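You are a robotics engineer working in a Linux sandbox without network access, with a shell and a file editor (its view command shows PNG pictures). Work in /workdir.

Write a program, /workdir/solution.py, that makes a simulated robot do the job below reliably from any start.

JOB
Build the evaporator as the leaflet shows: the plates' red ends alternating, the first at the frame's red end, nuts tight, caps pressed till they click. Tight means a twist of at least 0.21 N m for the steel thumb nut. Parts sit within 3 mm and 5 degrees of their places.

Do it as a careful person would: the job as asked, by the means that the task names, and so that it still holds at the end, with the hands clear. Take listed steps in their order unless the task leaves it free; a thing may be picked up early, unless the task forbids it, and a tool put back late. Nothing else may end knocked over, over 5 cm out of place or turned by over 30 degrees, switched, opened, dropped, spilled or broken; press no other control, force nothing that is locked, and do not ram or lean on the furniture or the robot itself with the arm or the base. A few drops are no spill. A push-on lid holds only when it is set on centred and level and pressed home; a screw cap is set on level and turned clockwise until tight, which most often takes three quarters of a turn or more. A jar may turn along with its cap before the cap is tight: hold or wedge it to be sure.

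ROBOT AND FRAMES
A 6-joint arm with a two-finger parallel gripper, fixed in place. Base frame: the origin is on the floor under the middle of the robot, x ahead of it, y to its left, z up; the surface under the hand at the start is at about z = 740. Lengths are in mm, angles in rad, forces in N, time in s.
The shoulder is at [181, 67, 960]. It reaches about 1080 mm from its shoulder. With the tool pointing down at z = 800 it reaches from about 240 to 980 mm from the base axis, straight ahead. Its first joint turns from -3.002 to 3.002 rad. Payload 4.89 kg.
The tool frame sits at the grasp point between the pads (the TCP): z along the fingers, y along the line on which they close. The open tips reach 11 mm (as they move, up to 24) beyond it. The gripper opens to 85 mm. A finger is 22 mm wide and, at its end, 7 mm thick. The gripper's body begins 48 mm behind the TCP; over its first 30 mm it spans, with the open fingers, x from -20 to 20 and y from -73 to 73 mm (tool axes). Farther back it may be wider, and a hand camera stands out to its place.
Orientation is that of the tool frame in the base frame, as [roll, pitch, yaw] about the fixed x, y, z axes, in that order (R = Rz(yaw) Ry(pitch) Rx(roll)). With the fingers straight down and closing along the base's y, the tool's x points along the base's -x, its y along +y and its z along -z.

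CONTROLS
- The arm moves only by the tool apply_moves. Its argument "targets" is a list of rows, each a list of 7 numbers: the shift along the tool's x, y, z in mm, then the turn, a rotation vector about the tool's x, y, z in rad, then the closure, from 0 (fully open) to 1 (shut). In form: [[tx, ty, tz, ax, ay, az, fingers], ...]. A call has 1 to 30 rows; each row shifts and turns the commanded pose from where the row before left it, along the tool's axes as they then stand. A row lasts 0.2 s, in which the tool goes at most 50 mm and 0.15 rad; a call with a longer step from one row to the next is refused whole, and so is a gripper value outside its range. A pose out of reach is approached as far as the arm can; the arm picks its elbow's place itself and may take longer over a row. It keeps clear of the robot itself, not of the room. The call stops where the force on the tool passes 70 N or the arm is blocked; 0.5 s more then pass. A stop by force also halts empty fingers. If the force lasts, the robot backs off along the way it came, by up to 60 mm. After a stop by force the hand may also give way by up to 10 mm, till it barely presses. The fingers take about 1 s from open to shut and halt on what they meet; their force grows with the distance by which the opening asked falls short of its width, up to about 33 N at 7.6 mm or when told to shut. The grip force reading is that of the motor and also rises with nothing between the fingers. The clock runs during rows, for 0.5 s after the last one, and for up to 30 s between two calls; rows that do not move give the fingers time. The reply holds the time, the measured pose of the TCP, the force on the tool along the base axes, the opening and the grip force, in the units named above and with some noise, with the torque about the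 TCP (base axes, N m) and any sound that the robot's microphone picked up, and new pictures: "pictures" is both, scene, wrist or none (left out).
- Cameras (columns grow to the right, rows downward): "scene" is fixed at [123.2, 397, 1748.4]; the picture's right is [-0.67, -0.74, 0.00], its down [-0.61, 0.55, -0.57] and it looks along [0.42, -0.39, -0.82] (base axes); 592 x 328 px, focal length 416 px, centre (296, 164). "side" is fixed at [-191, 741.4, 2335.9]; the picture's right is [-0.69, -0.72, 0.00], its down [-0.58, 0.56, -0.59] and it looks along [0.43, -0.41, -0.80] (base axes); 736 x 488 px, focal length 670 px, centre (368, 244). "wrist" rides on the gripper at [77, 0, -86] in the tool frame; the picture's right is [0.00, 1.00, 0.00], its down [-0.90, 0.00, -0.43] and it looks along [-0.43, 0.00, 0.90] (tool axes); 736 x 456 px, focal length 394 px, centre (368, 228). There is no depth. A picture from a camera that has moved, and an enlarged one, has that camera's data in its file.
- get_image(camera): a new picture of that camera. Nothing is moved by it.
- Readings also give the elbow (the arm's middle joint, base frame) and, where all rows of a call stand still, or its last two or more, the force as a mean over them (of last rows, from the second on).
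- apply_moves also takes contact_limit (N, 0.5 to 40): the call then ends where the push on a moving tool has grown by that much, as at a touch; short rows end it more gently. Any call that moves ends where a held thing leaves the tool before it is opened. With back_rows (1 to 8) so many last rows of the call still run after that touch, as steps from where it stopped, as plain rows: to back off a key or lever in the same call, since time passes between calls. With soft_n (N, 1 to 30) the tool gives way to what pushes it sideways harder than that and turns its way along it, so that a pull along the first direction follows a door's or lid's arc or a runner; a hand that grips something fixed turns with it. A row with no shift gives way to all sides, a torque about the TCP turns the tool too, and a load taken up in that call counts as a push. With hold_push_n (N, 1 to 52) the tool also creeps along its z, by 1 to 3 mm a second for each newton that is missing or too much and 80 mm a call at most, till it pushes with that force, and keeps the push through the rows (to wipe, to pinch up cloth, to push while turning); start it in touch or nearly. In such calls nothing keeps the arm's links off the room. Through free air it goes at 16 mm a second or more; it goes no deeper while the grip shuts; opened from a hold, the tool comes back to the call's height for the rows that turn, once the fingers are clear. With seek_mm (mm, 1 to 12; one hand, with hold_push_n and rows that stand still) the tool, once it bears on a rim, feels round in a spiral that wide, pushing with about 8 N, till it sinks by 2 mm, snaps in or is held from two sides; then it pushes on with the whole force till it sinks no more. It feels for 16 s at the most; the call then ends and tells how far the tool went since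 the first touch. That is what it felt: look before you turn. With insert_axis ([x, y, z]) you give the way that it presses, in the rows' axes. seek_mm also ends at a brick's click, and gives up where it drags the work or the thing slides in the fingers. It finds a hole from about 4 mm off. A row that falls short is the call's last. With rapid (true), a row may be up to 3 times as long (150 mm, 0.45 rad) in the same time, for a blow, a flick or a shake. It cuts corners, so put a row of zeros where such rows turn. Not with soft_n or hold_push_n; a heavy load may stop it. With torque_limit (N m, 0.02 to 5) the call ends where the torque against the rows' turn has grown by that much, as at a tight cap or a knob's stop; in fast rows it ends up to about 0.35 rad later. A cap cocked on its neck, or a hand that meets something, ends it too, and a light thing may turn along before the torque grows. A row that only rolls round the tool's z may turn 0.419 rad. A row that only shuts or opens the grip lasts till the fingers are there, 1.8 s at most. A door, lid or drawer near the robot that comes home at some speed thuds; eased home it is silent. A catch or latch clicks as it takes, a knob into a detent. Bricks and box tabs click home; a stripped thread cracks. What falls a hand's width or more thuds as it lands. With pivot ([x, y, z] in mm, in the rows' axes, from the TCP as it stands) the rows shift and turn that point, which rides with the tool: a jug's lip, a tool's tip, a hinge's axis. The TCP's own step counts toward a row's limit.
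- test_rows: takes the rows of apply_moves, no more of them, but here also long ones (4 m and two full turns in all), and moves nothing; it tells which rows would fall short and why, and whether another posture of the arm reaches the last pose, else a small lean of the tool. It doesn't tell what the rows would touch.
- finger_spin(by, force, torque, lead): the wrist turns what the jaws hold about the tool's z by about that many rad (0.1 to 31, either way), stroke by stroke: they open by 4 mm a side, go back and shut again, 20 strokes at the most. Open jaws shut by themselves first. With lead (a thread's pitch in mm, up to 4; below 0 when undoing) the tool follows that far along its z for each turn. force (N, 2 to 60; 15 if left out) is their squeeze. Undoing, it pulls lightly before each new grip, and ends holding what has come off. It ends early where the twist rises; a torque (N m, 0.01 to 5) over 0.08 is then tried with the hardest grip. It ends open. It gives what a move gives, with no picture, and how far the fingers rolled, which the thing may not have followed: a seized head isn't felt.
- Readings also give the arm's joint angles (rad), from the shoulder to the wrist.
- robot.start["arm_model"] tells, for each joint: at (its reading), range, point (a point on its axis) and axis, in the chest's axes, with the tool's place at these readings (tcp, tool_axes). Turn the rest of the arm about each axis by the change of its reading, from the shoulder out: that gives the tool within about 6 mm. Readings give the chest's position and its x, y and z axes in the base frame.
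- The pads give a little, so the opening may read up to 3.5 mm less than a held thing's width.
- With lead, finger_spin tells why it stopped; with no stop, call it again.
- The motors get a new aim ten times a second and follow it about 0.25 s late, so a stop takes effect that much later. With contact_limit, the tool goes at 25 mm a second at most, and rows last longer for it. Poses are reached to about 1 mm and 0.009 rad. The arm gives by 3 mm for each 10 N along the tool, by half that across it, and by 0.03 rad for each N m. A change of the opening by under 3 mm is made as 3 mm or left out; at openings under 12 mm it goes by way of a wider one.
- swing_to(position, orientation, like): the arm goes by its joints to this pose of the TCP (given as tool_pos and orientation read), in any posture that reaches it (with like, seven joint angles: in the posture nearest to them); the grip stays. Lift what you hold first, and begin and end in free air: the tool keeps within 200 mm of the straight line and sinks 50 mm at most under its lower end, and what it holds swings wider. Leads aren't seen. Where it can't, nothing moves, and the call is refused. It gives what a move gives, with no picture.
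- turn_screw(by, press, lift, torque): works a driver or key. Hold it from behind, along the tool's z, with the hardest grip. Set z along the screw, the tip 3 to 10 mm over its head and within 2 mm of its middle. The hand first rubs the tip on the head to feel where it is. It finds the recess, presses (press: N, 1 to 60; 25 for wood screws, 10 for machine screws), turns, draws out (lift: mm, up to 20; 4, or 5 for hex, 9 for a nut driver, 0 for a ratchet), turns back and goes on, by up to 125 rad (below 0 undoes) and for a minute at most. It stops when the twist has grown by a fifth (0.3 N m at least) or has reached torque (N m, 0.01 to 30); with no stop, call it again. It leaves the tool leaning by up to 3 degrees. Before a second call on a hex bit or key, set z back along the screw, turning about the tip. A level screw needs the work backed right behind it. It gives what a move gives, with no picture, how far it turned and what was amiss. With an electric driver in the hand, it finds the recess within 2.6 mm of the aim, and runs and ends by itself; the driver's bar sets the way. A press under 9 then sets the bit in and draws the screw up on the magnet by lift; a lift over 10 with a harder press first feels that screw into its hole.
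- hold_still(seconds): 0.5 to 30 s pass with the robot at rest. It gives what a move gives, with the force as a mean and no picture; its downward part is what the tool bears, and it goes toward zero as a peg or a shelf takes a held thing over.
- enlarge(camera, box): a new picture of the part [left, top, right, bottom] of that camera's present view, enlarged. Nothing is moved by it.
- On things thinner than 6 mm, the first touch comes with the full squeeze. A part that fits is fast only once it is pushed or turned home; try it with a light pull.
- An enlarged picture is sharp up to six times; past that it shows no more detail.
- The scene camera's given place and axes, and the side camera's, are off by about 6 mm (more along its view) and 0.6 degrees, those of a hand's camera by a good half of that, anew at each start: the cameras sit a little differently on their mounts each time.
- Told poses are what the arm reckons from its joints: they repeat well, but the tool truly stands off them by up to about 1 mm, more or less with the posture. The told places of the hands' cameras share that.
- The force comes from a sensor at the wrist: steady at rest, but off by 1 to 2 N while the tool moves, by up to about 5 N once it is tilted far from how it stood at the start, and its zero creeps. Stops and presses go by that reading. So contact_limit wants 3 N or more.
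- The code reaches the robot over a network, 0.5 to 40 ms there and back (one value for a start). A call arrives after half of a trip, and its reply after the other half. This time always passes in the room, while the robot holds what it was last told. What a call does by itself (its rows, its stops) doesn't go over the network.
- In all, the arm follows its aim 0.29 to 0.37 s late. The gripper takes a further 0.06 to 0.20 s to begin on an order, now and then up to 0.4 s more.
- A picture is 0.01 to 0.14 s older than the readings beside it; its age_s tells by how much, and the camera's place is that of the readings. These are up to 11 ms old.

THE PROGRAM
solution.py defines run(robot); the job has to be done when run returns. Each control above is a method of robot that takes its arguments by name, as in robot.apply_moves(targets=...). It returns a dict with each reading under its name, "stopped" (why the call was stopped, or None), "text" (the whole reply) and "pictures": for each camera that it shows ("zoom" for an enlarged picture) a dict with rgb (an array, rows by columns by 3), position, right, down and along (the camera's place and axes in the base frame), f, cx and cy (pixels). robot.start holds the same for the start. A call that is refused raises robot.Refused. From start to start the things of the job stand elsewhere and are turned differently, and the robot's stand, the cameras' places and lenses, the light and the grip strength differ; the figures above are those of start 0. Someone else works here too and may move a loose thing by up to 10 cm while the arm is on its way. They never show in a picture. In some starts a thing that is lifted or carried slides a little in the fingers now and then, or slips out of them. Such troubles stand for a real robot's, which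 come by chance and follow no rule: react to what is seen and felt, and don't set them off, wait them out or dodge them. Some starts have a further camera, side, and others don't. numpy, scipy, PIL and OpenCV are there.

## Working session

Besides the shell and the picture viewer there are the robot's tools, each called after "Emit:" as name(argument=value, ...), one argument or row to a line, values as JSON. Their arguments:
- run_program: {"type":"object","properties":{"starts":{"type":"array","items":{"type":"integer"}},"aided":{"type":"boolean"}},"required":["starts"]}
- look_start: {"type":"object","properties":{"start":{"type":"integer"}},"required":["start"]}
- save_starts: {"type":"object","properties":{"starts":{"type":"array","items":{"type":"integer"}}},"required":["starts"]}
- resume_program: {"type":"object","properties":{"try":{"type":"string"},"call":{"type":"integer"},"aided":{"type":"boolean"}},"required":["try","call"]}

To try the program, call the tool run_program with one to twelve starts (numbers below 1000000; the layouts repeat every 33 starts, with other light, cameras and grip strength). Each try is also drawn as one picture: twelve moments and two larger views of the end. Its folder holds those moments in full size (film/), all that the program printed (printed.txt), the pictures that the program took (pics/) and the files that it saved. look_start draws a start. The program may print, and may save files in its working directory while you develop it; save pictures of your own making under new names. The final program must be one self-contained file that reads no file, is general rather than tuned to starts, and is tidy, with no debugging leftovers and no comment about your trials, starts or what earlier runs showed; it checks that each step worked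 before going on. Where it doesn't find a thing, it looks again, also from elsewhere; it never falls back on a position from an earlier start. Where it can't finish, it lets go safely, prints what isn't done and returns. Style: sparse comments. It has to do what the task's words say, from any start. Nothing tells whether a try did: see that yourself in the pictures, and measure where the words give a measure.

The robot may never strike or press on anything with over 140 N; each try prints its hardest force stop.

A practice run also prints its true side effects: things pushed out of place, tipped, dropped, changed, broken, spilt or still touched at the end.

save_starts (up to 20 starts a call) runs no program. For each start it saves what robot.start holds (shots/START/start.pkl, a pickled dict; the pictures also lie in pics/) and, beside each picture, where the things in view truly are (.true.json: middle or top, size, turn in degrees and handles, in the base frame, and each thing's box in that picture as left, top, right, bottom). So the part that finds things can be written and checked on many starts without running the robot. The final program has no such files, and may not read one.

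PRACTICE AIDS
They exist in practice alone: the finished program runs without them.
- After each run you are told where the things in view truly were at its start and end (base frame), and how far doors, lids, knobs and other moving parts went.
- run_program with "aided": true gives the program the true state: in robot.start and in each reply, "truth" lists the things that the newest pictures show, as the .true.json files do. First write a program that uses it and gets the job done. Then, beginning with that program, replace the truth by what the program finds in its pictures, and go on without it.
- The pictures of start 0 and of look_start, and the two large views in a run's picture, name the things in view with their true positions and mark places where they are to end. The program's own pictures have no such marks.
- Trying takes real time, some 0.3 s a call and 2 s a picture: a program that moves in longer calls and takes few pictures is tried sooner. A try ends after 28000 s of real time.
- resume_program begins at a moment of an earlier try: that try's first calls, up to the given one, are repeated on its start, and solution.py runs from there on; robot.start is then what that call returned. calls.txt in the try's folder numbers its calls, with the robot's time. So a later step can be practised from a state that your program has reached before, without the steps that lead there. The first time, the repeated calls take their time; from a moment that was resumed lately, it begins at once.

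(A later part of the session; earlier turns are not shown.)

```bash
cd /workdir && cat src/b_see.py
```

```text
# ---------------------------------------------------------------- the parts' edges

BLUE, RED, YELLOW, DARK, BEAD, ANY, STEEL = range(7)
LEAST_STEP = vec(0.12, 0.12, 0.12, 0.12, 0.15, 0.05, 0.12)


def samples(points, tangents, kind, low, fillet):
    """Rows of: point, the point that counts instead where its wall faces the camera (NaN: none), tangent, fillet, kind."""
    return np.column_stack([points, low, tangents, np.tile([fillet, kind], (len(points), 1))])


def line(a, b, z, kind, n, wall=0.0, fillet=0.0):
    """An edge that has its colour on the left."""
    a, b = vec(*a, z), vec(*b, z)
    points = a + np.outer((np.arange(n) + 0.5) / n, b - a)
    return samples(points, np.tile(unit(b - a), (n, 1)), kind, points - wall * UP, fillet)


def ring(x, y, z, radius, kind, n, wall=0.0, flare=0.0, hole=False):
    a = (np.arange(n) + 0.5) * 2 * np.pi / n
    out = np.column_stack([np.cos(a), np.sin(a), 0 * a])
    points = vec(x, y, z) + radius * out
    return samples(points, np.cross(UP, out) * (-1 if hole else 1), kind, points + flare * out - wall * UP, 0)


def roller(radius, half, kind):
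    """The edges of a cylinder that lies along y; of a coloured one, only the outline."""
    a = np.linspace(-1, 1, 12)
    axis, out = radius * UP, np.column_stack([np.sin(a), 0 * a, np.cos(a)])
    ends = [samples(axis + [0, s * half, 0] + radius * out, np.cross(out, [0, s, 0]), kind,
                    axis + [0, s * half, 0] + radius * out * (1 if kind == ANY else -1), 0) for s in (-1, 1)]
    return np.vstack(ends + [line((0, s - s * half), (0, s * half - s), radius, kind, 10, fillet=radius) for s in (-1, 1)])


def box(low, high):
    return vec(*low), vec(*high)


STUDS = [(-33, -46), (33, 46), (33, -46), (-33, 46)]
PORTS = [(69, -13.5), (69, 13.5), (-69, -13.5), (-69, 13.5)]
RACK, BED, STUD_TOP, PLATE_PITCH = 14.0, 24.0, 81.0, 4.0
COVER_TOP, PORT_TOP = 6.0, 32.0
STACK_TOP = BED + 8 * PLATE_PITCH


def frame_edges():
    rim = dict(wall=7.6, fillet=1.5)
    return np.vstack([line((-114, -58), (100, -58), 12.9, BLUE, 50, **rim),
                      line((100, 58), (-114, 58), 12.9, BLUE, 50, **rim),
                      line((-118.1, 56), (-118.1, -56), 12.9, BLUE, 56, **rim),
                      line((118.3, -56), (118.3, 56), 12.9, RED, 36, **rim),
                      line((103.75, -56), (103.75, -32), 14.4, BLUE, 10), line((103.75, 32), (103.75, 56), 14.4, BLUE, 10)]
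                     + [ring(x, y, STUD_TOP, 3.15, ANY, 20, wall=np.nan) for x, y in STUDS])


def plate_edges():
    edges = [line((-76, -25.2), (76, -25.2), 3, BEAD, 40), line((50, 25.1), (-50, 25.1), 3, BEAD, 28),
             line((83.5, 26), (83.5, 8), 3.7, RED, 8), line((83.5, -8), (83.5, -26), 3.7, RED, 8),
             line((100, 8), (100, 21), 3.7, RED, 6, wall=3), line((100, -21), (100, -8), 3.7, RED, 6, wall=3)]
    for s in (-1, 1):
        edges += [line((s * 80.9, -21), (s * 80.9, -7), 3, BEAD, 8), line((s * 55.1, 22), (s * 62.9, 2), 3, BEAD, 8),
                  line((s * 67, -1.4), (s * 77, -2.6), 3, BEAD, 5), ring(s * 68.9, 13.4, 3, 9.77, BEAD, 24)]
    return np.vstack(edges)


def cover_edges():
    corners = [(-105, -57), (105, -57), (105, 57), (-105, 57)]
    return np.vstack([line(a, b, COVER_TOP, BLUE, int(norm(vec(*a) - b) / 4), wall=np.nan)
                      for a, b in zip(corners, corners[1:] + corners)]
                     + [ring(x, y, PORT_TOP, 5.5, DARK, 24) for x, y in PORTS])


FIXED = 1e5
# How firmly a fit holds on to: shift x, y, z; turn x, y, z; the swell of all edges by blur or glare.
LEVEL = vec(0.02, 0.02, FIXED, FIXED, FIXED, 1, FIXED)
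RAISED = vec(0.02, 0.02, 1, FIXED, FIXED, 1, FIXED)
TILTED = vec(0.02, 0.02, 0.05, 2, 2, 1, FIXED)
ROUND = vec(0.02, 0.02, FIXED, FIXED, FIXED, FIXED, 2)
CENTRED = vec(0.02, 0.02, FIXED, FIXED, FIXED, FIXED, FIXED)
SLIDING = vec(2, 2, 0.02, FIXED, FIXED, FIXED, 2)
STILL = np.full(7, FIXED)
WIDE, NEAR = (9, 6, 4, 2.5, 1.5, 1.2), (4, 2.5, 1.5, 1.2)


class Part:
    """A kind of part; its origin is the middle of its underside, and x points to its red end."""

    def __init__(self, name, edges, size, hold, count=1, width=0.0, opening=0.0, tips=0.0, waist=0.0):
        self.name, self.edges, self.height, self.hold, self.count = name, edges, size[2], hold, count
        self.box = box((-size[0] / 2, -size[1] / 2, 0), (size[0] / 2, size[1] / 2, size[2]))
        self.corners = np.array(list(product(*zip(*self.box))))
        self.round, self.span = size[0] == size[1], max(20.0, 0.6 * size[1])
        # Its width between the pads, their opening on the way in, the heights of their tips and of the hold.
        self.width, self.opening, self.tips, self.waist = width, opening, tips, waist


FRAME = Part("frame", frame_edges(), (240, 120, 14), TILTED)
PLATE = Part("channel plate", plate_edges(), (200, 56, 4), TILTED, 8, width=56, opening=70, tips=-2.5, waist=1.5)
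COVER = Part("pressure plate", cover_edges(), (210, 114, 6), TILTED, width=12, opening=34, tips=8.5, waist=15)
NUT = Part("nut", ring(0, 0, 15, 4.3, DARK, 32), (28, 28, 15), ROUND, 4, width=27.5, opening=46, tips=2.5, waist=10)
CAP = Part("cap", ring(0, 0, 17.5, 10.85, YELLOW, 48, wall=17, flare=0.4), (22, 22, 18), ROUND, 4,
           width=21.6, opening=40, tips=9, waist=14)
LYING_NUT = Part("lying nut", roller(13.6, 5, ANY), (28, 20, 28), LEVEL, width=15, opening=36, tips=6, waist=14)
LYING_CAP = Part("lying cap", roller(10.6, 8.8, YELLOW), (22, 18, 22), LEVEL, width=18, opening=36, tips=4, waist=11)
FAMILY = {part: kinds for kinds in [(PLATE,), (COVER,), (NUT, LYING_NUT), (CAP, LYING_CAP)] for part in kinds}
STUD_EDGES = ring(0, 0, STUD_TOP - 2, 4, STEEL, 40, wall=np.nan)
PORT_EDGES = ring(0, 0, STACK_TOP + PORT_TOP - 0.5, 5.5, DARK, 32)
NUT_RIM = ring(0, 0, 15, 13.45, ANY, 56, wall=np.nan)
NUT_FACE = np.vstack([NUT_RIM, ring(0, 0, 15, 4.3, ANY, 24, hole=True)])


def finger_boxes(gap):
    y, z = gap / 2, tip_reach(gap)
    one = [((-12, y - 0.5, z - 40), (12, y + 8.5, z + 0.5)), ((-15, y + 2, z - 80), (15, y + 19, z - 8)),
           ((-21, y - 8, -60), (21, y + 26, z - 42)), ((-15, y, -70), (15, 75, z - 52))]
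    return [box(lo, hi) for lo, hi in one] + [box((lo[0], -hi[1], lo[2]), (hi[0], -lo[1], hi[2])) for lo, hi in one]


# ---------------------------------------------------------------- pictures

def camera_of(picture):
    axes = np.array([picture["right"], picture["down"], picture["along"]], float).T
    return Pose(picture["position"], Rotation.from_matrix(axes).as_matrix())


class View:
    """A picture of the hand camera, which is told to sit at `eye` on the tool and truly sits off that by `mount`."""

    def __init__(self, picture, eye, mount, gap, screens):
        self.f, self.centre = picture["f"], vec(picture["cx"] - 0.5, picture["cy"] - 0.5)
        self.told = camera_of(picture)
        self.tool = self.told @ eye.inv()
        self.screens = [(self.tool, b) for b in finger_boxes(gap)] + screens
        self.remount(mount)
        rgb = picture["rgb"].astype(np.float32)
        grey = rgb[(np.ptp(rgb, axis=2) < 0.3 * rgb.mean(2)) & (rgb.mean(2) > 70) & (rgb.max(2) < 250)]
        white = np.median(grey[grey.sum(1) >= np.median(grey.sum(1))], 0) if len(grey) > 2000 else vec(1, 1, 1)
        self.rgb = rgb / (150 * white / white.mean()).astype(np.float32)
        r, g, b = cv2.split(self.rgb)
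        dark = -np.log((r + g + b) / 3 + 0.15)
        self.layers = [b - r, r - g, g - b, -(r + g + b) / 3, dark, np.log(self.rgb + 0.15), r - b]

    def remount(self, mount):
        self.camera = self.told @ Pose(mount[:3], rotv(mount[3:]))

    def pixels(self, points):
        p = self.camera.inv().at(points)
        return self.f * p[..., :2] / np.maximum(p[..., 2:], 1) + self.centre

    def rays(self, uv):
        uv = np.asarray(uv, float)
        return np.concatenate([(uv - self.centre) / self.f, np.ones(uv.shape[:-1] + (1,))], -1) @ self.camera.R.T

    def on_level(self, uv, z):
        d = self.rays(uv)
        return self.camera.t + d * (z - self.camera.t[2]) / np.minimum(d[..., 2:], -0.05)

    def in_line(self, a, b, within):
        """Whether two points lie on much the same line of sight."""
        return norm(np.subtract(*self.on_level(self.pixels([a, b]), TABLE))) < within

    def inside(self, uv):
        h, w = self.rgb.shape[:2]
        return ((uv > 1) & (uv < [w - 2, h - 2])).all(-1)

    def shows(self, points, screens=()):
        """Which points lie in the picture with no known box in front of them."""
        points = np.atleast_2d(points)
        seen = self.inside(self.pixels(points))
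        for pose, (low, high) in [*self.screens, *screens]:
            local = pose.inv()
            eye = local.at(self.camera.t)
            way = local.at(points) - eye + 1e-9
            a, b = (low - eye) / way, (high - eye) / way
            seen &= np.maximum(np.minimum(a, b).max(1), 0) > np.minimum(np.maximum(a, b).min(1), 1)
        return seen

    def match(self, edges, pose, reach, screens=()):
        """Looks across each edge for its like. Gives the model points, the normals of the planes through the
        camera and the edges found, which were found, which should show, and a pixel's size."""
        eye = self.camera.t
        P, T, kind = pose.at(edges[:, :3]), edges[:, 6:9] @ pose.R.T, edges[:, 10].astype(int)
        facing = (np.cross(T, pose.R[:, 2]) * (eye - P)).sum(1) > 0
        usable = ~facing | np.isfinite(edges[:, 5])
        P = np.where((facing & usable)[:, None], pose.at(edges[:, 3:6]), P)
        out = unit(np.cross(T, eye - P))
        P = P + out * edges[:, 9:10]
        pixel = float(np.median(np.linalg.norm(P - eye, axis=1))) / self.f
        step, blur = pixel / 2, max(0.9 * pixel, reach / 8)
        k = int((reach + 3 * max(blur, 1)) / step)
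        s = np.arange(-k, k + 1) * step
        uv = self.pixels(P[:, None] + out[:, None] * s[:, None]).astype(np.float32)
        shown = usable & self.inside(uv).all(1) & self.shows(P + out, screens) & self.shows(P - out, screens)
        score = np.zeros(uv.shape[:2])
        for c in np.unique(kind):
            i = kind == c
            cut = cv2.remap(self.layers[c], uv[i, :, 0], uv[i, :, 1], cv2.INTER_LINEAR).astype(float)
            if c == BEAD:
                sigma = max(blur, 0.9) / step
                score[i] = -2 * sigma ** 2 * gaussian_filter1d(cut, sigma, axis=1, order=2, mode="nearest")
            else:
                slope = -2.5 * blur / step * gaussian_filter1d(cut, blur / step, axis=1, order=1, mode="nearest")
                score[i] = np.sqrt((slope ** 2).mean(2)) if c == ANY else slope
        rows = np.arange(len(P))
        peak = np.zeros(score.shape, bool)
        peak[:, 1:-1] = (score[:, 1:-1] >= score[:, :-2]) & (score[:, 1:-1] > score[:, 2:])
        peak &= (np.abs(s) <= reach) & (score > LEAST_STEP[kind, None])
        j = np.argmax(np.where(peak, score * (1 - 0.4 * (s / reach) ** 2), -1), 1).clip(1, 2 * k - 1)
        a, b, c = score[rows, j - 1], score[rows, j], score[rows, j + 1]
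        offset = s[j] + step * np.clip(0.5 * (a - c) / np.minimum(a - 2 * b + c, -1e-9), -1, 1)
        normal = unit(np.cross(T, eye - P - out * offset[:, None]))
        return P, normal, shown & peak.any(1), shown, pixel


def solve(J, miss, scale, hold, held=0.0):
    """A robust least-squares step; `hold` ties each unknown to where it was at first, `held` ago."""
    x = np.zeros(J.shape[1])
    for spread in (4, 2, 1, 1):
        w = 1 / (1 + ((miss + J @ x) / (spread * scale)) ** 2)
        x = -np.linalg.solve(J.T @ (J * w[:, None]) + np.diag(hold ** 2), J.T @ (w * miss) + hold ** 2 * held)
    return x


def pose_terms(pose, P, normal):
    local = normal @ pose.R
    return np.hstack([local, np.cross(pose.inv().at(P), local)])


class Fit:
    """The pose at which some edges best match a view, and the share of the visible ones that agree."""

    def __init__(self, edges, pose, view, hold, reaches=NEAR, screens=()):
        moved = np.zeros(7)
        for reach in reaches:
            pixel = norm(pose.t - view.camera.t) / view.f
            P, normal, found, shown, pixel = view.match(edges, pose, max(reach, 1.6 * pixel), screens)
            J = np.column_stack([pose_terms(pose, P, normal), np.ones(len(P))])[found]
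            miss = (normal * (P - view.camera.t)).sum(1)[found]
            x = solve(J, miss, max(reach / 5, pixel / 3), hold, moved)
            pose, moved = pose @ Pose(x[:3], rotv(x[3:6])), moved + np.r_[x[:6], 0]
        agree = np.abs(miss + J @ x) < max(0.45, 0.7 * pixel)
        self.pose, self.count, self.share = pose, int(agree.sum()), agree.sum() / max(shown.sum(), 1)
        self.firmness = float(np.linalg.eigvalsh(J[agree, :2].T @ J[agree, :2])[0])

    def good(self, share=0.6, firmness=5.0):
        return self.share >= share and self.firmness >= firmness


def calibrate(views, pose):
    """The hand camera's true place on its mount and the frame's pose, from several views of the frame."""
    mount, hold = np.zeros(6), np.r_[0.3, 0.3, 0.3, 60, 60, 60, LEVEL[:6]]
    for reach in (9, 7, 5, 3, 2, 1.5, 1.2):
        J, miss = [], []
        for view in views:
            view.remount(mount)
            P, normal, found, _, _ = view.match(FRAME.edges, pose, reach)
            J.append(np.hstack([-pose_terms(view.camera, P, normal), pose_terms(pose, P, normal)])[found])
            miss.append((normal * (P - view.camera.t)).sum(1)[found])
        x = solve(np.vstack(J), np.concatenate(miss), reach / 4, hold, np.r_[mount, np.zeros(6)])
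        mount, pose = mount + x[:6], pose @ Pose(x[6:9], rotv(x[9:]))
    return mount, pose


# ---------------------------------------------------------------- finding parts

def patches(view, colour, z):
    """Patches of a colour, laid on the level z: middle, length, width, and the heading of the long side."""
    r, g, b = cv2.split(cv2.GaussianBlur(view.rgb, (0, 0), 0.7))
    mask = {"red": (r > 1.45 * g) & (r - g > 0.15), "blue": (b > 1.4 * r) & (b - r > 0.12) & (b > 1.1 * g),
            "yellow": (g > 1.7 * b) & (g - b > 0.2) & (g > 0.72 * r), "brass": (r > 1.2 * b) & (r - b > 0.1)}[colour]
    for contour in cv2.findContours(mask.astype(np.uint8), cv2.RETR_EXTERNAL, cv2.CHAIN_APPROX_NONE)[0]:
        if len(contour) >= 12:
            points = view.on_level(contour[:, 0], z)[:, :2].astype(np.float32)
            middle, (length, width), angle = cv2.minAreaRect(points)
            yield vec(*middle, z), max(length, width), min(length, width), np.radians(angle + 90 * (width > length))


def heading_across(a, b):
    return np.arctan2(*(a - b)[1::-1]) + np.pi / 2


def guess_frames(view):
    for middle, length, width, heading in patches(view, "red", TABLE + 12):
        if 50 < length < 135 and width < 34:
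            for side in (-1, 1):
                for slide in [0] if length > 110 else [length / 2 - 60, 60 - length / 2]:
                    yield flat(*middle[:2], TABLE, heading + side * np.pi / 2) @ Pose([-112, slide, 0])


def guess_plates(view):
    for z in (TABLE + RACK, TABLE):
        tabs = [p[0] for p in patches(view, "red", z + 3.7) if 13 < p[1] < 30 and p[2] > 8]
        for a, b in permutations(tabs, 2):
            if 29 < norm(a - b) < 39:
                yield flat(*(a + b)[:2] / 2, z, heading_across(a, b)) @ Pose([-91.5, 0, 0])


def guess_covers(view):
    for middle, length, width, heading in patches(view, "blue", TABLE + COVER_TOP):
        if 150 < length < 235 and 90 < width < 135:
            for slide in [0] if length > 200 else [length / 2 - 105, 105 - length / 2]:
                yield flat(*middle[:2], TABLE, heading) @ Pose([slide, 0, 0])


def guess_aslant(part, view, known):
    """Ways in which a fallen plate may lie, from a pair of its red tabs or of its ports that no known one has."""
    colour, mark = ("red", vec(91.5, 17, 3.7)) if part is PLATE else ("brass", vec(69, 13.5, PORT_TOP))
    taken = [view.pixels(pose.at(mark * [x, y, 1])) for pose in known for x in (-1, 1) for y in (-1, 1)]
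    marks = [p[0] for p in patches(view, colour, TABLE) if 12 < p[1] < 48 and p[2] > 0.5 * p[1]
             and all(norm(view.pixels(p[0]) - uv) > 10 for uv in taken)]
    eye = view.camera.t
    for a, b in permutations(marks, 2):
        middle = eye + ((a + b) / 2 - eye) * 2 * mark[1] / norm(a - b)
        if -15 < middle[2] - mark[2] - TABLE < 110 and view.shows(middle)[0]:
            for pitch, roll in product(np.arange(-0.5, 0.55, 0.1), (0, -0.25, 0.25)):
                R = rotz(heading_across(a, b)) @ rotv([0, pitch, 0]) @ rotv([roll, 0, 0])
                pose = Pose(middle - R @ (mark * [1, 0, 1]), R)
                if -20 < pose.at(part.corners)[:, 2].min() - TABLE < 90:
                    yield pose


def guess_caps(view, z):
    """Yellow patches of a cap's size, and both ends of longer ones."""
    for middle, length, width, heading in patches(view, "yellow", z + 9):
        if 16 < width < 45 and length < 75:
            for slide in [0] if length < 36 else [0, length / 2 - 13, 13 - length / 2]:
                yield flat(*middle[:2], z).shifted(slide * rotz(heading)[:, 0])


def guess_nuts(view, z, screens, lying=False):
    """Dark spots of a bore's size in an even grey ring; for lying nuts, grey patches that glint and stand alone."""
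    h, w = view.rgb.shape[:2]
    corners = view.on_level([[0, 0], [w, 0], [0, h], [w, h]], z)[:, :2]
    low = np.maximum(corners.min(0), view.camera.t[:2] - 550)
    high = np.minimum(corners.max(0), view.camera.t[:2] + 550)
    x, y = np.meshgrid(np.arange(low[0], high[0]), np.arange(low[1], high[1]))
    uv = view.pixels(np.dstack([x, y, np.full(x.shape, z + NUT.height)])).astype(np.float32)
    dark, tint = (cv2.remap(layer, uv[..., 0], uv[..., 1], cv2.INTER_LINEAR)
                  for layer in (view.layers[BEAD], np.ptp(view.layers[ANY], axis=2)))
    radius = np.hypot(*np.mgrid[-24:25, -24:25])

    def mean(image, inner, outer):
        kernel = ((radius >= inner) & (radius <= outer)).astype(np.float32)
        return cv2.filter2D(image, -1, kernel / kernel.sum())

    if lying:
        detail = np.abs(mean(dark, 0, 1) - mean(dark, 0, 4)).clip(0, 0.1)
        score = 6 * (cv2.GaussianBlur(detail, (0, 0), 6) - mean(detail, 19, 24))
    else:
        around = mean(dark, 6.5, 11)
        score = mean(dark, 0, 3.3) - around - 1.5 * np.sqrt(np.maximum(mean(dark ** 2, 6.5, 11) - around ** 2, 0))
    score *= view.inside(uv) * (mean(tint, 6.5, 11) < 0.25)
    rows, cols = np.nonzero((score > 0.08) & (score == cv2.dilate(score, np.ones((15, 15), np.uint8))))
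    poses = [flat(x[rows[i], cols[i]], y[rows[i], cols[i]], z) for i in np.argsort(-score[rows, cols])]
    return [pose for pose in poses if view.shows(pose.t + NUT.height * UP, screens)[0]][:12 if lying else 30]


def distinct(part, fits, view):
    """The poses of the good fits, the surest first, without those that stand for the same part."""
    kept = []
    for fit in sorted(fits, key=lambda f: -f.count - 10 * (f.pose.t[2] > TABLE + RACK / 2)):
        if fit.good() and fit.count > 0.33 * len(part.edges) and not any(view.in_line(fit.pose.t, p.t, 18) for p in kept):
            kept.append(fit.pose)
    return kept


def find_flat(part, view):
    """The frames or plates of a kind that lie flat in a view."""
    guesses = {FRAME: guess_frames, PLATE: guess_plates, COVER: guess_covers}[part](view)
    rough = [Fit(part.edges, pose, view, LEVEL, WIDE) for pose in guesses]
    hold = RAISED if part is PLATE else TILTED
    return distinct(part, [Fit(part.edges, fit.pose, view, hold) for fit in rough if fit.good(0.2)], view)


def find_aslant(part, view, known):
    rough = [Fit(part.edges, pose, view, TILTED, WIDE[:3]) for pose in guess_aslant(part, view, known)]
    fits = [Fit(part.edges, fit.pose, view, TILTED, WIDE[1:]) for fit in sorted(rough, key=lambda f: -f.count)[:12]]
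    return distinct(part, [fit for fit in fits if fit.good(0.7)], view)


def upside_down(part, pose, view):
    """Whether the top of a nut or cap shows a sharp ring: the nut's boss or the cap's mouth."""
    radius = 8.5 if part is NUT else 7.0
    a, r = np.meshgrid(np.arange(0, 6.28, 0.35 / radius), radius + 0.35 * np.arange(-6, 7))
    uv = view.pixels(pose.at(np.dstack([r * np.cos(a), r * np.sin(a), 0 * a + part.height]))).astype(np.float32)
    face = cv2.GaussianBlur(cv2.remap(view.layers[BEAD], uv[..., 0], uv[..., 1], cv2.INTER_LINEAR), (0, 0), 0.8)
    across, along = (np.abs(slope[2:-2]).max(0) for slope in np.gradient(face))
    return np.mean(across - 1.5 * along) > 0.012


def find_round(part, view, z, screens):
    """The nuts or caps that stand on a level, either way up."""
    if part is CAP:
        fits = [Fit(CAP.edges, pose, view, ROUND, WIDE[1:], screens) for pose in guess_caps(view, z)]
    else:
        fits = [Fit(NUT.edges, pose, view, ROUND, NEAR[1:], screens) for pose in guess_nuts(view, z, screens)]
        fits = [fit for fit in fits if fit.good(0.9) and (
            Fit(NUT_RIM, fit.pose, view, STILL, [1.6]).share > 0.3 or upside_down(NUT, fit.pose, view))]
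    return distinct(part, fits, view)


def find_lying(part, view, z, screens, standing):
    guesses = guess_caps(view, z) if part is LYING_CAP else guess_nuts(view, z, screens, True)
    fits = [Fit(part.edges, pose @ flat(0, 0, 0, turn) @ Pose([0, 2, 0]), view, LEVEL, WIDE[1:], screens)
            for pose in guesses if not any(view.in_line(pose.t, other.t, 18) for other in standing)
            for turn in np.arange(14) * np.pi / 7]
    return distinct(part, fits, view)


def find_leaflet(first, second):
    """The standing leaflet, as a list of one box or none, from the print that two views have in common."""
    sift = cv2.SIFT_create(contrastThreshold=0.02)
    (keys, looks), (keys2, looks2) = (
        sift.detectAndCompute(cv2.convertScaleAbs(v.rgb.mean(2), alpha=150), None) for v in (first, second))
    if min(len(keys), len(keys2)) < 30:
        return []
    pairs = [m for m, n in cv2.BFMatcher().knnMatch(looks, looks2, k=2) if m.distance < 0.85 * n.distance]
    a = unit(first.rays(np.reshape([keys[m.queryIdx].pt for m in pairs], (-1, 2))))
    b = unit(second.rays(np.reshape([keys2[m.trainIdx].pt for m in pairs], (-1, 2))))
    across, base = np.cross(a, b), second.camera.t - first.camera.t
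    depth = (np.cross(base, b) * across).sum(1) / ((across ** 2).sum(1) + 1e-12)
    points = first.camera.t + a * depth[:, None]
    points = points[(np.abs(unit(across) @ base) < 3) & (depth > 80) & (depth < 900) & (points[:, 2] > TABLE + 30)]
    best = points[:0]
    for p, q, r in np.random.default_rng(0).choice(points, (400, 3)) if len(points) >= 20 else []:
        normal = unit(np.cross(q - p, r - p))
        near = points[np.abs((points - p) @ normal) < 5]
        if norm(normal[:2]) > 0.5 and len(near) > len(best):
            best = near
    if len(best) < 20:
        return []
    normal = np.linalg.svd(best - best.mean(0), full_matrices=False)[2][2]
    normal *= np.sign(normal @ (first.camera.t - best[0]))
    along = unit(np.cross(UP, normal))
    pose = Pose(best.mean(0), np.column_stack([along, np.cross(normal, along), normal]))
    x, y, _ = np.sort(pose.inv().at(best), axis=0).T
    return [(pose, box((x[1] - 40, (TABLE - pose.t[2]) / pose.R[2, 1], -120), (x[-2] + 40, y[-2] + 25, 2)))]
```

```bash
cd /workdir && sed -n 1,380p src/c_job.py
```

```text
# ---------------------------------------------------------------- room for the hand

HIGH = TABLE + 320.0
CARRY = TABLE + 110.0
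THREAD_START, CAP_SEAT = STACK_TOP + 12.0, STACK_TOP + 14.5
TIGHT, HOLDING = 0.42, 0.28
SWING = 1.9


def hand_balls(gap):
    """Balls that cover the hand and its camera, in the tool's axes: x, y, z, radius."""
    y, z = gap / 2, tip_reach(gap)
    finger = [(x, y + 4, z - up, 4.5) for x in (-7, 0, 7) for up in (4, 12)]
    finger += [(0, y + 8, z - 26, 12), (0, y + 12, z - 50, 18), (0, 46, -65, 26)]
    body = [(0, 0, -85, 44), (0, 0, -130, 48), (0, 0, -185, 48), (0, 0, -242, 60), (77, 0, -86, 25), (48, 0, -100, 24)]
    return np.array(finger + [(x, -y, z, r) for x, y, z, r in finger] + body)


def clearance(centres, radii, boxes):
    least = 1e3
    for pose, (low, high) in boxes:
        p = pose.inv().at(centres)
        outside = np.maximum(low - p, p - high)
        least = min(least, (np.linalg.norm(outside.clip(0), axis=1) + outside.max(1).clip(None, 0) - radii).min())
    return least


def grip_on(part, turn, pitch, lean=0.0):
    """The tool's pose in the part's axes; a pitched pad keeps its lowest corner at the part's tip height."""
    R = rotv([lean, 0, 0]) @ down(turn, pitch)
    aside = 0.0 if not part.round else 8 * abs(np.sin(pitch))
    beyond = (part.waist - part.tips - (11 - aside) * abs(np.sin(pitch))) / np.cos(pitch)
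    tips = part.waist * UP + R[:, 2] * beyond - R[:, 0] * aside * np.sign(pitch)
    return Pose(tips - R[:, 2] * tip_reach(part.width), R)


def apart(a, b):
    return norm((a.t - b.t)[:2])


class Slipped(Exception):
    pass


# ---------------------------------------------------------------- the job

class Job:
    def __init__(self, robot):
        self.robot, self.arm = robot, Arm(robot)
        self.eye, self.mount = self.arm.pose.inv() @ camera_of(robot.start["pictures"]["wrist"]), np.zeros(6)
        self.frame, self.clearing, self.leaflet, self.racks = None, None, [], []
        self.loose = {part: [] for part in FAMILY}
        self.built, self.missed, self.surveys = [], [], 0
        self.held, self.in_hand, self.inverted, self.taken_at, self.lost_at = None, None, False, None, None

    def fitted(self, part):
        return [seat for kind, seat in self.built if kind is part]

    def spare(self, part):
        return [(kind, pose) for kind in FAMILY[part] for pose in self.loose[kind]]

    # ---- getting about

    def room(self, tool, gap, boxes):
        """The least distance of the hand, the wrist and the forearm from some boxes."""
        arm, balls = self.arm, hand_balls(gap)
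        centre, out, _, _ = arm.wrist(tool.t, tool.R[:, 2])
        end = arm.forearm_end(tool)
        links = [centre - arm.WRIST_LINK * out] + [end + (arm.base - end) * s for s in (0, 0.08, 0.16, 0.24, 0.32)]
        return clearance(np.vstack([tool.at(balls[:, :3]), links]), np.r_[balls[:, 3], [55] * len(links)], boxes)

    def go(self, goal, gap=None):
        """Travels through free air, round the front of the leaflet where that is in the way."""
        arm, routes = self.arm, []

        def room(pose):
            if not arm.reaches(pose):
                return -100
            load = (pose @ self.in_hand).at(self.held.edges[::8, :3]) if self.held else [pose.t]
            return min(self.room(pose, arm.gap, self.leaflet), clearance(load, 10, self.leaflet))

        goal = arm.pulled_in(goal)
        front = unit(self.leaflet[0][0].R[:, 2] * [1, 1, 0]) if self.leaflet else np.zeros(3)
        enough = min(20, room(arm.aim), room(goal)) - 3
        for a, b in [(0, 0), (0, 70), (70, 0), (70, 70), (140, 0), (0, 140), (140, 140), (250, 70), (70, 250), (250, 250)]:
            route = [pose.shifted(d * front) for pose, d in ((arm.aim, a), (goal, b)) if d] + [goal]
            legs = zip([arm.aim] + route, route)
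            routes.append((min(room(pose) for leg in legs for pose in arm.path(*leg, 12)), route))
            if routes[-1][0] >= enough:
                break
        arm.move(*max(routes, key=lambda r: r[0])[1], gap=gap)
        self.check_grip()
        if arm.read["stopped"] and norm(arm.pose.t - goal.t) > 25:
            raise Failed("the arm did not get through: %s" % arm.read["stopped"])

    def raised(self, tool):
        """The tool's pose lifted until the fingertips and what they hold are over the studs."""
        lowest = tool.at([0, 0, tip_reach(self.held.width if self.held else 0)])[2]
        if self.held:
            lowest = min(lowest, (tool @ self.in_hand).at(self.held.corners)[:, 2].min())
        return tool.shifted(max(0.0, CARRY - lowest) * UP)

    def rise(self):
        start = self.arm.aim
        top = self.raised(start)
        if self.arm.reaches(top):
            self.arm.move(top, step=25)
        else:
            self.arm.move(start.shifted(30 * UP), self.arm.pulled_in(top), step=25)
        self.check_grip()

    def fits_grip(self, part):
        return -4.5 < self.arm.gap - part.width < 2.5

    def check_grip(self):
        if self.held and not self.fits_grip(self.held):
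            raise Slipped

    # ---- looking

    def look(self):
        picture = self.robot.get_image(camera="wrist")["pictures"]["wrist"]
        return View(picture, self.eye, self.mount, self.arm.gap, self.leaflet)

    def look_from(self, radius, bearing, z=HIGH, turn=0.0, pitch=0.0):
        spot = self.arm.base + radius * vec(np.cos(bearing), np.sin(bearing), 0)
        self.go(Pose([*spot[:2], z], down(bearing + turn, pitch)), FULL_GAP)
        return self.look()

    def look_round(self, point, z):
        """Views of a point from three sides, each from a place well clear of the leaflet."""
        radius, bearing = norm((point - self.arm.base)[:2]), self.arm.bearing(point)
        for back, aside, turn in ((60, 0, 0), (20, -50, 1.57), (20, 50, -1.57)):
            yield self.look_from(max(radius - back, 380), bearing + aside / radius, z, turn)

    def survey(self, middle):
        """Views of the table on both sides of a bearing; each survey looks from other places."""
        spots = [[(460, -0.6), (460, 0), (460, 0.6), (700, 0.6), (700, 0.2), (700, -0.2), (700, -0.6)],
                 [(540, -0.3), (400, 0), (540, 0.3), (540, 0.9), (800, 0.75), (800, 0.4), (620, 0), (800, -0.4),
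                  (800, -0.75), (540, -0.9)],
                 [(680, a) for a in np.arange(-1.05, 1.1, 0.35)] + [(400, a) for a in (0.9, 0.3, -0.3, -0.9)]]
        self.surveys += 1
        self.go(Pose([*self.arm.aim.t[:2], HIGH], down(self.arm.bearing(self.arm.aim.t))))
        for radius, turn in spots[(self.surveys - 1) % len(spots)]:
            yield self.look_from(radius, middle + turn)

    def begin(self):
        """Finds the frame and the leaflet, calibrates the hand camera on the frame, and lists the loose parts."""
        arm, scene = self.arm, self.robot.start["pictures"]["scene"]
        eye, along = vec(*scene["position"]), vec(*scene["along"])
        middle = arm.bearing(eye + along * (TABLE - eye[2]) / along[2])
        for _ in range(4):
            views = list(self.survey(middle))
            frames = [(norm(pose.t - view.camera.t), pose) for view in views for pose in find_flat(FRAME, view)]
            if not frames:
                continue
            seen = min(frames, key=lambda f: f[0])[1]
            radius, middle = norm((seen.t - arm.base)[:2]), arm.bearing(seen.t)
            pair = [self.look_from(radius - 60, middle + a, HIGH - 20, -2 * a, 0.45) for a in (-0.11, 0.11)]
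            self.leaflet = find_leaflet(*pair)
            close = [self.look_from(radius - back, middle, TABLE + z, turn) for back, z, turn in
                     [(110, 220, 0), (40, 190, 1.57), (0, 120, 1.57), (0, 120, 0), (0, 120, -1.57), (40, 190, -1.57)]]
            seen = (find_flat(FRAME, close[0]) + [seen])[0]
            mount, frame = calibrate(close, flat(*seen.t[:2], TABLE, seen.yaw))
            if all(Fit(FRAME.edges, frame, view, LEVEL).good(0.5) for view in close):
                break
        else:
            raise Failed("the frame was not found")
        self.mount, self.frame = mount, frame
        for view in views + pair:
            view.remount(mount)
        self.leaflet = find_leaflet(*pair)
        for view in views:
            view.screens += self.leaflet
        for part in PLATE, COVER, NUT, CAP:
            for view in views + close[:1]:
                self.notice(part, view)
        self.search(COVER)
        self.clearing = self.loose[COVER][0].t
        for pose in self.loose[PLATE]:
            bars = [box((x - 7, -42, 0), (x + 7, 42, RACK)) for x in (-55, 55)]
            if sum(apart(pose, other) < 100 for other in self.loose[PLATE]) < 3:
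                bars.append(box((-50, -12, 0), (50, 12, RACK - 3)))
            self.racks += [(flat(*pose.t[:2], TABLE, pose.yaw), bar) for bar in bars]

    def plates_in(self, view, part, fallen):
        known = [self.frame @ seat for seat in self.fitted(part)] if part is PLATE else []
        seen = find_flat(part, view)
        seen += find_aslant(part, view, seen + known) if fallen else []
        return [(part, pose) for pose in seen if not any(
            view.in_line(pose.t, other.t, 12) and abs(wrap(pose.yaw - other.yaw)) < 0.1 for other in known)]

    def small_parts_in(self, view, part, lying, fallen):
        """The loose nuts or caps in a view; fallen ones may lie on their side, and on the pressure plate too."""
        screens = [(self.frame, box((-122, -62, 0), (122, 62, STUD_TOP + 10)))]
        if part is NUT:
            screens += [(pose, box(p.box[0] - [3, 3, RACK], p.box[1] + [3, 3, 28 if p is COVER else 3]))
                        for p in (PLATE, COVER) for pose in self.loose[p]]
        seen = []
        for z, hidden in [(0, screens), (STACK_TOP + COVER_TOP, self.bulk() + self.studs())][:1 + fallen]:
            standing = find_round(part, view, TABLE + z, hidden)
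            tipped = find_lying(lying, view, TABLE + z, hidden, standing) if fallen else []
            seen += [(kind, pose) for kind, poses in ((part, standing), (lying, tipped)) for pose in poses
                     if not z or (np.abs(self.frame.inv().at(pose.t)[:2]) < (105, 57)).all()]
        return seen

    def notice(self, part, view, fallen=False):
        """Brings the list of loose parts of a kind up to date, also with fallen ones; gives those that the view shows."""
        finder = self.plates_in if part in (PLATE, COVER) else self.small_parts_in
        seen = finder(view, *FAMILY[part], fallen or part in (LYING_NUT, LYING_CAP))
        for _, pose in seen:
            self.forget(part, pose)
        for kind, pose in seen:
            self.loose[kind].append(pose)
        return [pose for kind, pose in seen if kind is part]

    def forget(self, part, pose):
        for kind in FAMILY[part]:
            self.loose[kind] = [other for other in self.loose[kind] if apart(other, pose) > part.span]

    def search(self, part):
        """Looks for missing parts of a kind: round the hand, then all over the table, and twice more if there is none."""
        middle = self.arm.bearing(self.frame.t)
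        first = chain(self.look_round(self.arm.aim.t, TABLE + 250), self.survey(middle))
        more = chain(self.survey(middle), self.survey(middle))
        for views, enough in (first, part.count - len(self.fitted(part))), (more, 1):
            while len(self.spare(part)) < enough and (view := next(views, None)):
                self.notice(part, view, True)
        if not self.spare(part):
            raise Failed("a %s is nowhere to be seen" % part.name)

    def bulk(self):
        """Boxes round what has been built so far."""
        def post(x, y, half, top):
            return self.frame, box((x - half, y - half, 0), (x + half, y + half, top))

        boxes = [(self.frame, box((-100, -28, 0), (100, 28, BED + PLATE_PITCH * len(self.fitted(PLATE)))))]
        if self.fitted(COVER):
            boxes += [(self.frame, box((-102, -54, STACK_TOP), (102, 54, STACK_TOP + COVER_TOP - 2))),
                      (self.frame, box((-40, -6, 0), (40, 6, STACK_TOP + 23)))]
            boxes += [post(x, y, 8, STACK_TOP + PORT_TOP - 2.5) for x, y in PORTS]
        return boxes + [post(*seat.t[:2], part.width / 2, seat.t[2] + part.height) for part, seat in self.built if part.round]

    def see_frame(self, view, guessed=False):
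        """Measures the frame anew, by the pressure plate once that hides it; tells whether its place is sure."""
        load = [(view.tool @ self.in_hand, self.held.box)] if self.held else []
        part, z = (COVER, STACK_TOP) if self.fitted(COVER) else (FRAME, 0)
        fit = Fit(part.edges, self.frame.shifted(z * UP), view, RAISED, WIDE[1:], self.bulk() + load)
        unmoved = not guessed and fit.good(0.55, 3) and apart(fit.pose, self.frame) < (2.5 if z else 2)
        clear = fit.good(0.7, 15) and fit.count >= (70 if z else 90)
        if clear and not (unmoved and COVER in (part, self.held)):
            self.frame = flat(*fit.pose.t[:2], TABLE, fit.pose.yaw)
        return clear or unmoved

    def find_frame(self):
        """Looks for the frame all round where it last stood, with what is held off to one side of the view."""
        last = self.frame
        front = last.R[:, 1] * np.sign(last.R[:, 1] @ (self.arm.base - last.t))
        self.rise()
        for (back, along), turn in product([(140, 30), (230, 100), (60, 100)], (0, np.pi)):
            R = down(last.yaw + turn)
            self.go(Pose(last.t + back * front + along * R[:, 0] + 170 * UP, R))
            view = self.look()
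            for self.frame in [last, *guess_frames(view)]:
                if self.see_frame(view, self.frame is not last):
                    return
            self.frame = last
        raise Failed("the frame is no longer to be seen")

    def see_held(self, view, lifted=True):
        """Fits the part between the fingers; a round one that has been lifted can only have slid down."""
        part = self.held
        hold = SLIDING if lifted and part.round else part.hold
        for reaches in NEAR, (14,) + WIDE:
            fit = Fit(NUT_FACE if part is NUT else part.edges, view.tool @ self.in_hand, view, hold, reaches)
            if fit.good():
                self.in_hand = view.tool.inv() @ fit.pose
                return True
        return False

    # ---- picking up

    def choose_grip(self, part, pose):
        """The most upright grip that the arm reaches with room for the fingers and that has not missed yet, or None."""
        others = [(p, kind.box) for kind, poses in self.loose.items() for p in poses if 8 < apart(p, pose) < 250]
        boxes = self.leaflet + others + self.bulk() + self.studs() + [(self.frame, FRAME.box)]
        if part in (PLATE, COVER):
            levels = [[grip_on(part, turn, 0, s * lean) for turn in (0, np.pi) for s in (-1, 1)]
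                      for lean in (0, 0.03, 0.06, 0.1, 0.14)]
        else:
            boxes += [rack for rack in self.racks if apart(rack[0], pose) < 200]
            levels = [[grip_on(part, turn, pitch) for turn in np.arange(0, 6.28, 0.131 if part.round else np.pi)]
                      for pitch in (0, 0.1, -0.1, 0.2, -0.2, -0.3, -0.4, -0.5, -0.6, -0.7, -0.8, -0.9)]
        best = (-np.inf, None)
        for grips in levels:
            for grip in grips:
                tool = pose @ grip
                if self.arm.reaches(tool) and self.arm.reaches(tool.shifted(32 * UP)):
                    room = min(self.room(tool.shifted(up * UP), part.opening, boxes) for up in (0, 40))
                    misses = sum(apart(tool, old) < 20 and abs(tool.R[:, 1] @ old.R[:, 1]) > 0.94 for old in self.missed)
                    worth = min(room, 7) - 0.3 * abs(self.arm.roll(tool)) - 6 * misses * part.round
                    best = (worth, grip) if room > -12 and worth > best[0] else best
            if best[0] > 2:
                break
        return best[1]

    def studs(self):
        return [(self.frame, box((x - 4, y - 4, 0), (x + 4, y + 4, STUD_TOP))) for x, y in STUDS]

    def fetch(self, part):
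        """Picks up a part: one that lies on others or has just been lost comes first, else the nearest."""
        def order(item):
            kind, pose = item
            near = self.arm.base if self.lost_at is None else self.lost_at
            return norm(pose.t - near) - 20 * max(0, pose.at(part.corners)[:, 2].max() - TABLE - RACK - 8)

        for _ in range(16):
            self.search(part)
            grips = ((kind, pose, self.choose_grip(kind, pose)) for kind, pose in sorted(self.spare(part), key=order))
            choice = next((choice for choice in grips if choice[2]), None)
            if choice is None:
                self.loose.update({kind: [] for kind in FAMILY[part]})
            elif self.take(*choice):
                if self.held is part and not self.inverted:
                    return
                self.stand_up(part)
        raise Failed("no %s could be picked up" % part.name)

    def take(self, part, pose, grip):
        """One try at picking up the part that was seen at a pose."""
        arm, least = self.arm, 0.75 if part in (PLATE, COVER) else 0.6
        self.forget(part, pose)
        self.go(self.raised(pose @ grip), part.opening)
        view = self.look()
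        seen = self.notice(part, view, self.lost_at is not None)
        fits = [Fit(part.edges, p, view, part.hold) for p in seen + [pose] if apart(p, pose) < part.span]
        fits = [fit for fit in fits if fit.good(least)]
        grip = fits and self.choose_grip(part, fits[0].pose)
        if not grip:
            return False
        pose = fits[0].pose
        for kind in NUT, CAP:
            if kind not in FAMILY[part]:
                self.notice(kind, view)
        self.forget(part, pose)
        self.go(self.raised(pose @ grip))
        for up, options in ((32, {}), (0, dict(step=4, contact_limit=6))):
            arrived = arm.settle((pose @ grip).shifted(up * UP), **options)
            view = self.look()
            fit = Fit(part.edges, pose, view, part.hold)
            if not arrived or not fit.good(least - 0.15, 4) or apart(fit.pose, pose) > (6 if up else 2.5):
                break
            pose = fit.pose
        else:
            arm.grip(0)
            if self.fits_grip(part):
                self.held, self.in_hand, self.taken_at = part, arm.pose.inv() @ pose, arm.aim
                self.inverted = part.round and upside_down(part, pose, view)
                self.see_held(self.look(), lifted=False)
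                self.rise()
                return True
            arm.grip(part.opening)
        self.missed.append(arm.aim)
        self.rise()
        return False

    def let_go(self):
        self.held = None
        self.arm.grip(min(self.arm.gap + 12, FULL_GAP))
        self.rise()

    def set_down(self, tool):
        """Lowers what is held until it touches, and lets go of it."""
        arm = self.arm
        self.go(self.raised(tool))
        if arm.settle(tool.shifted(25 * UP), step=15, contact_limit=8):
            arm.move(tool.shifted(-UP), step=3, contact_limit=4)
        arm.grip(arm.gap + 4)
```

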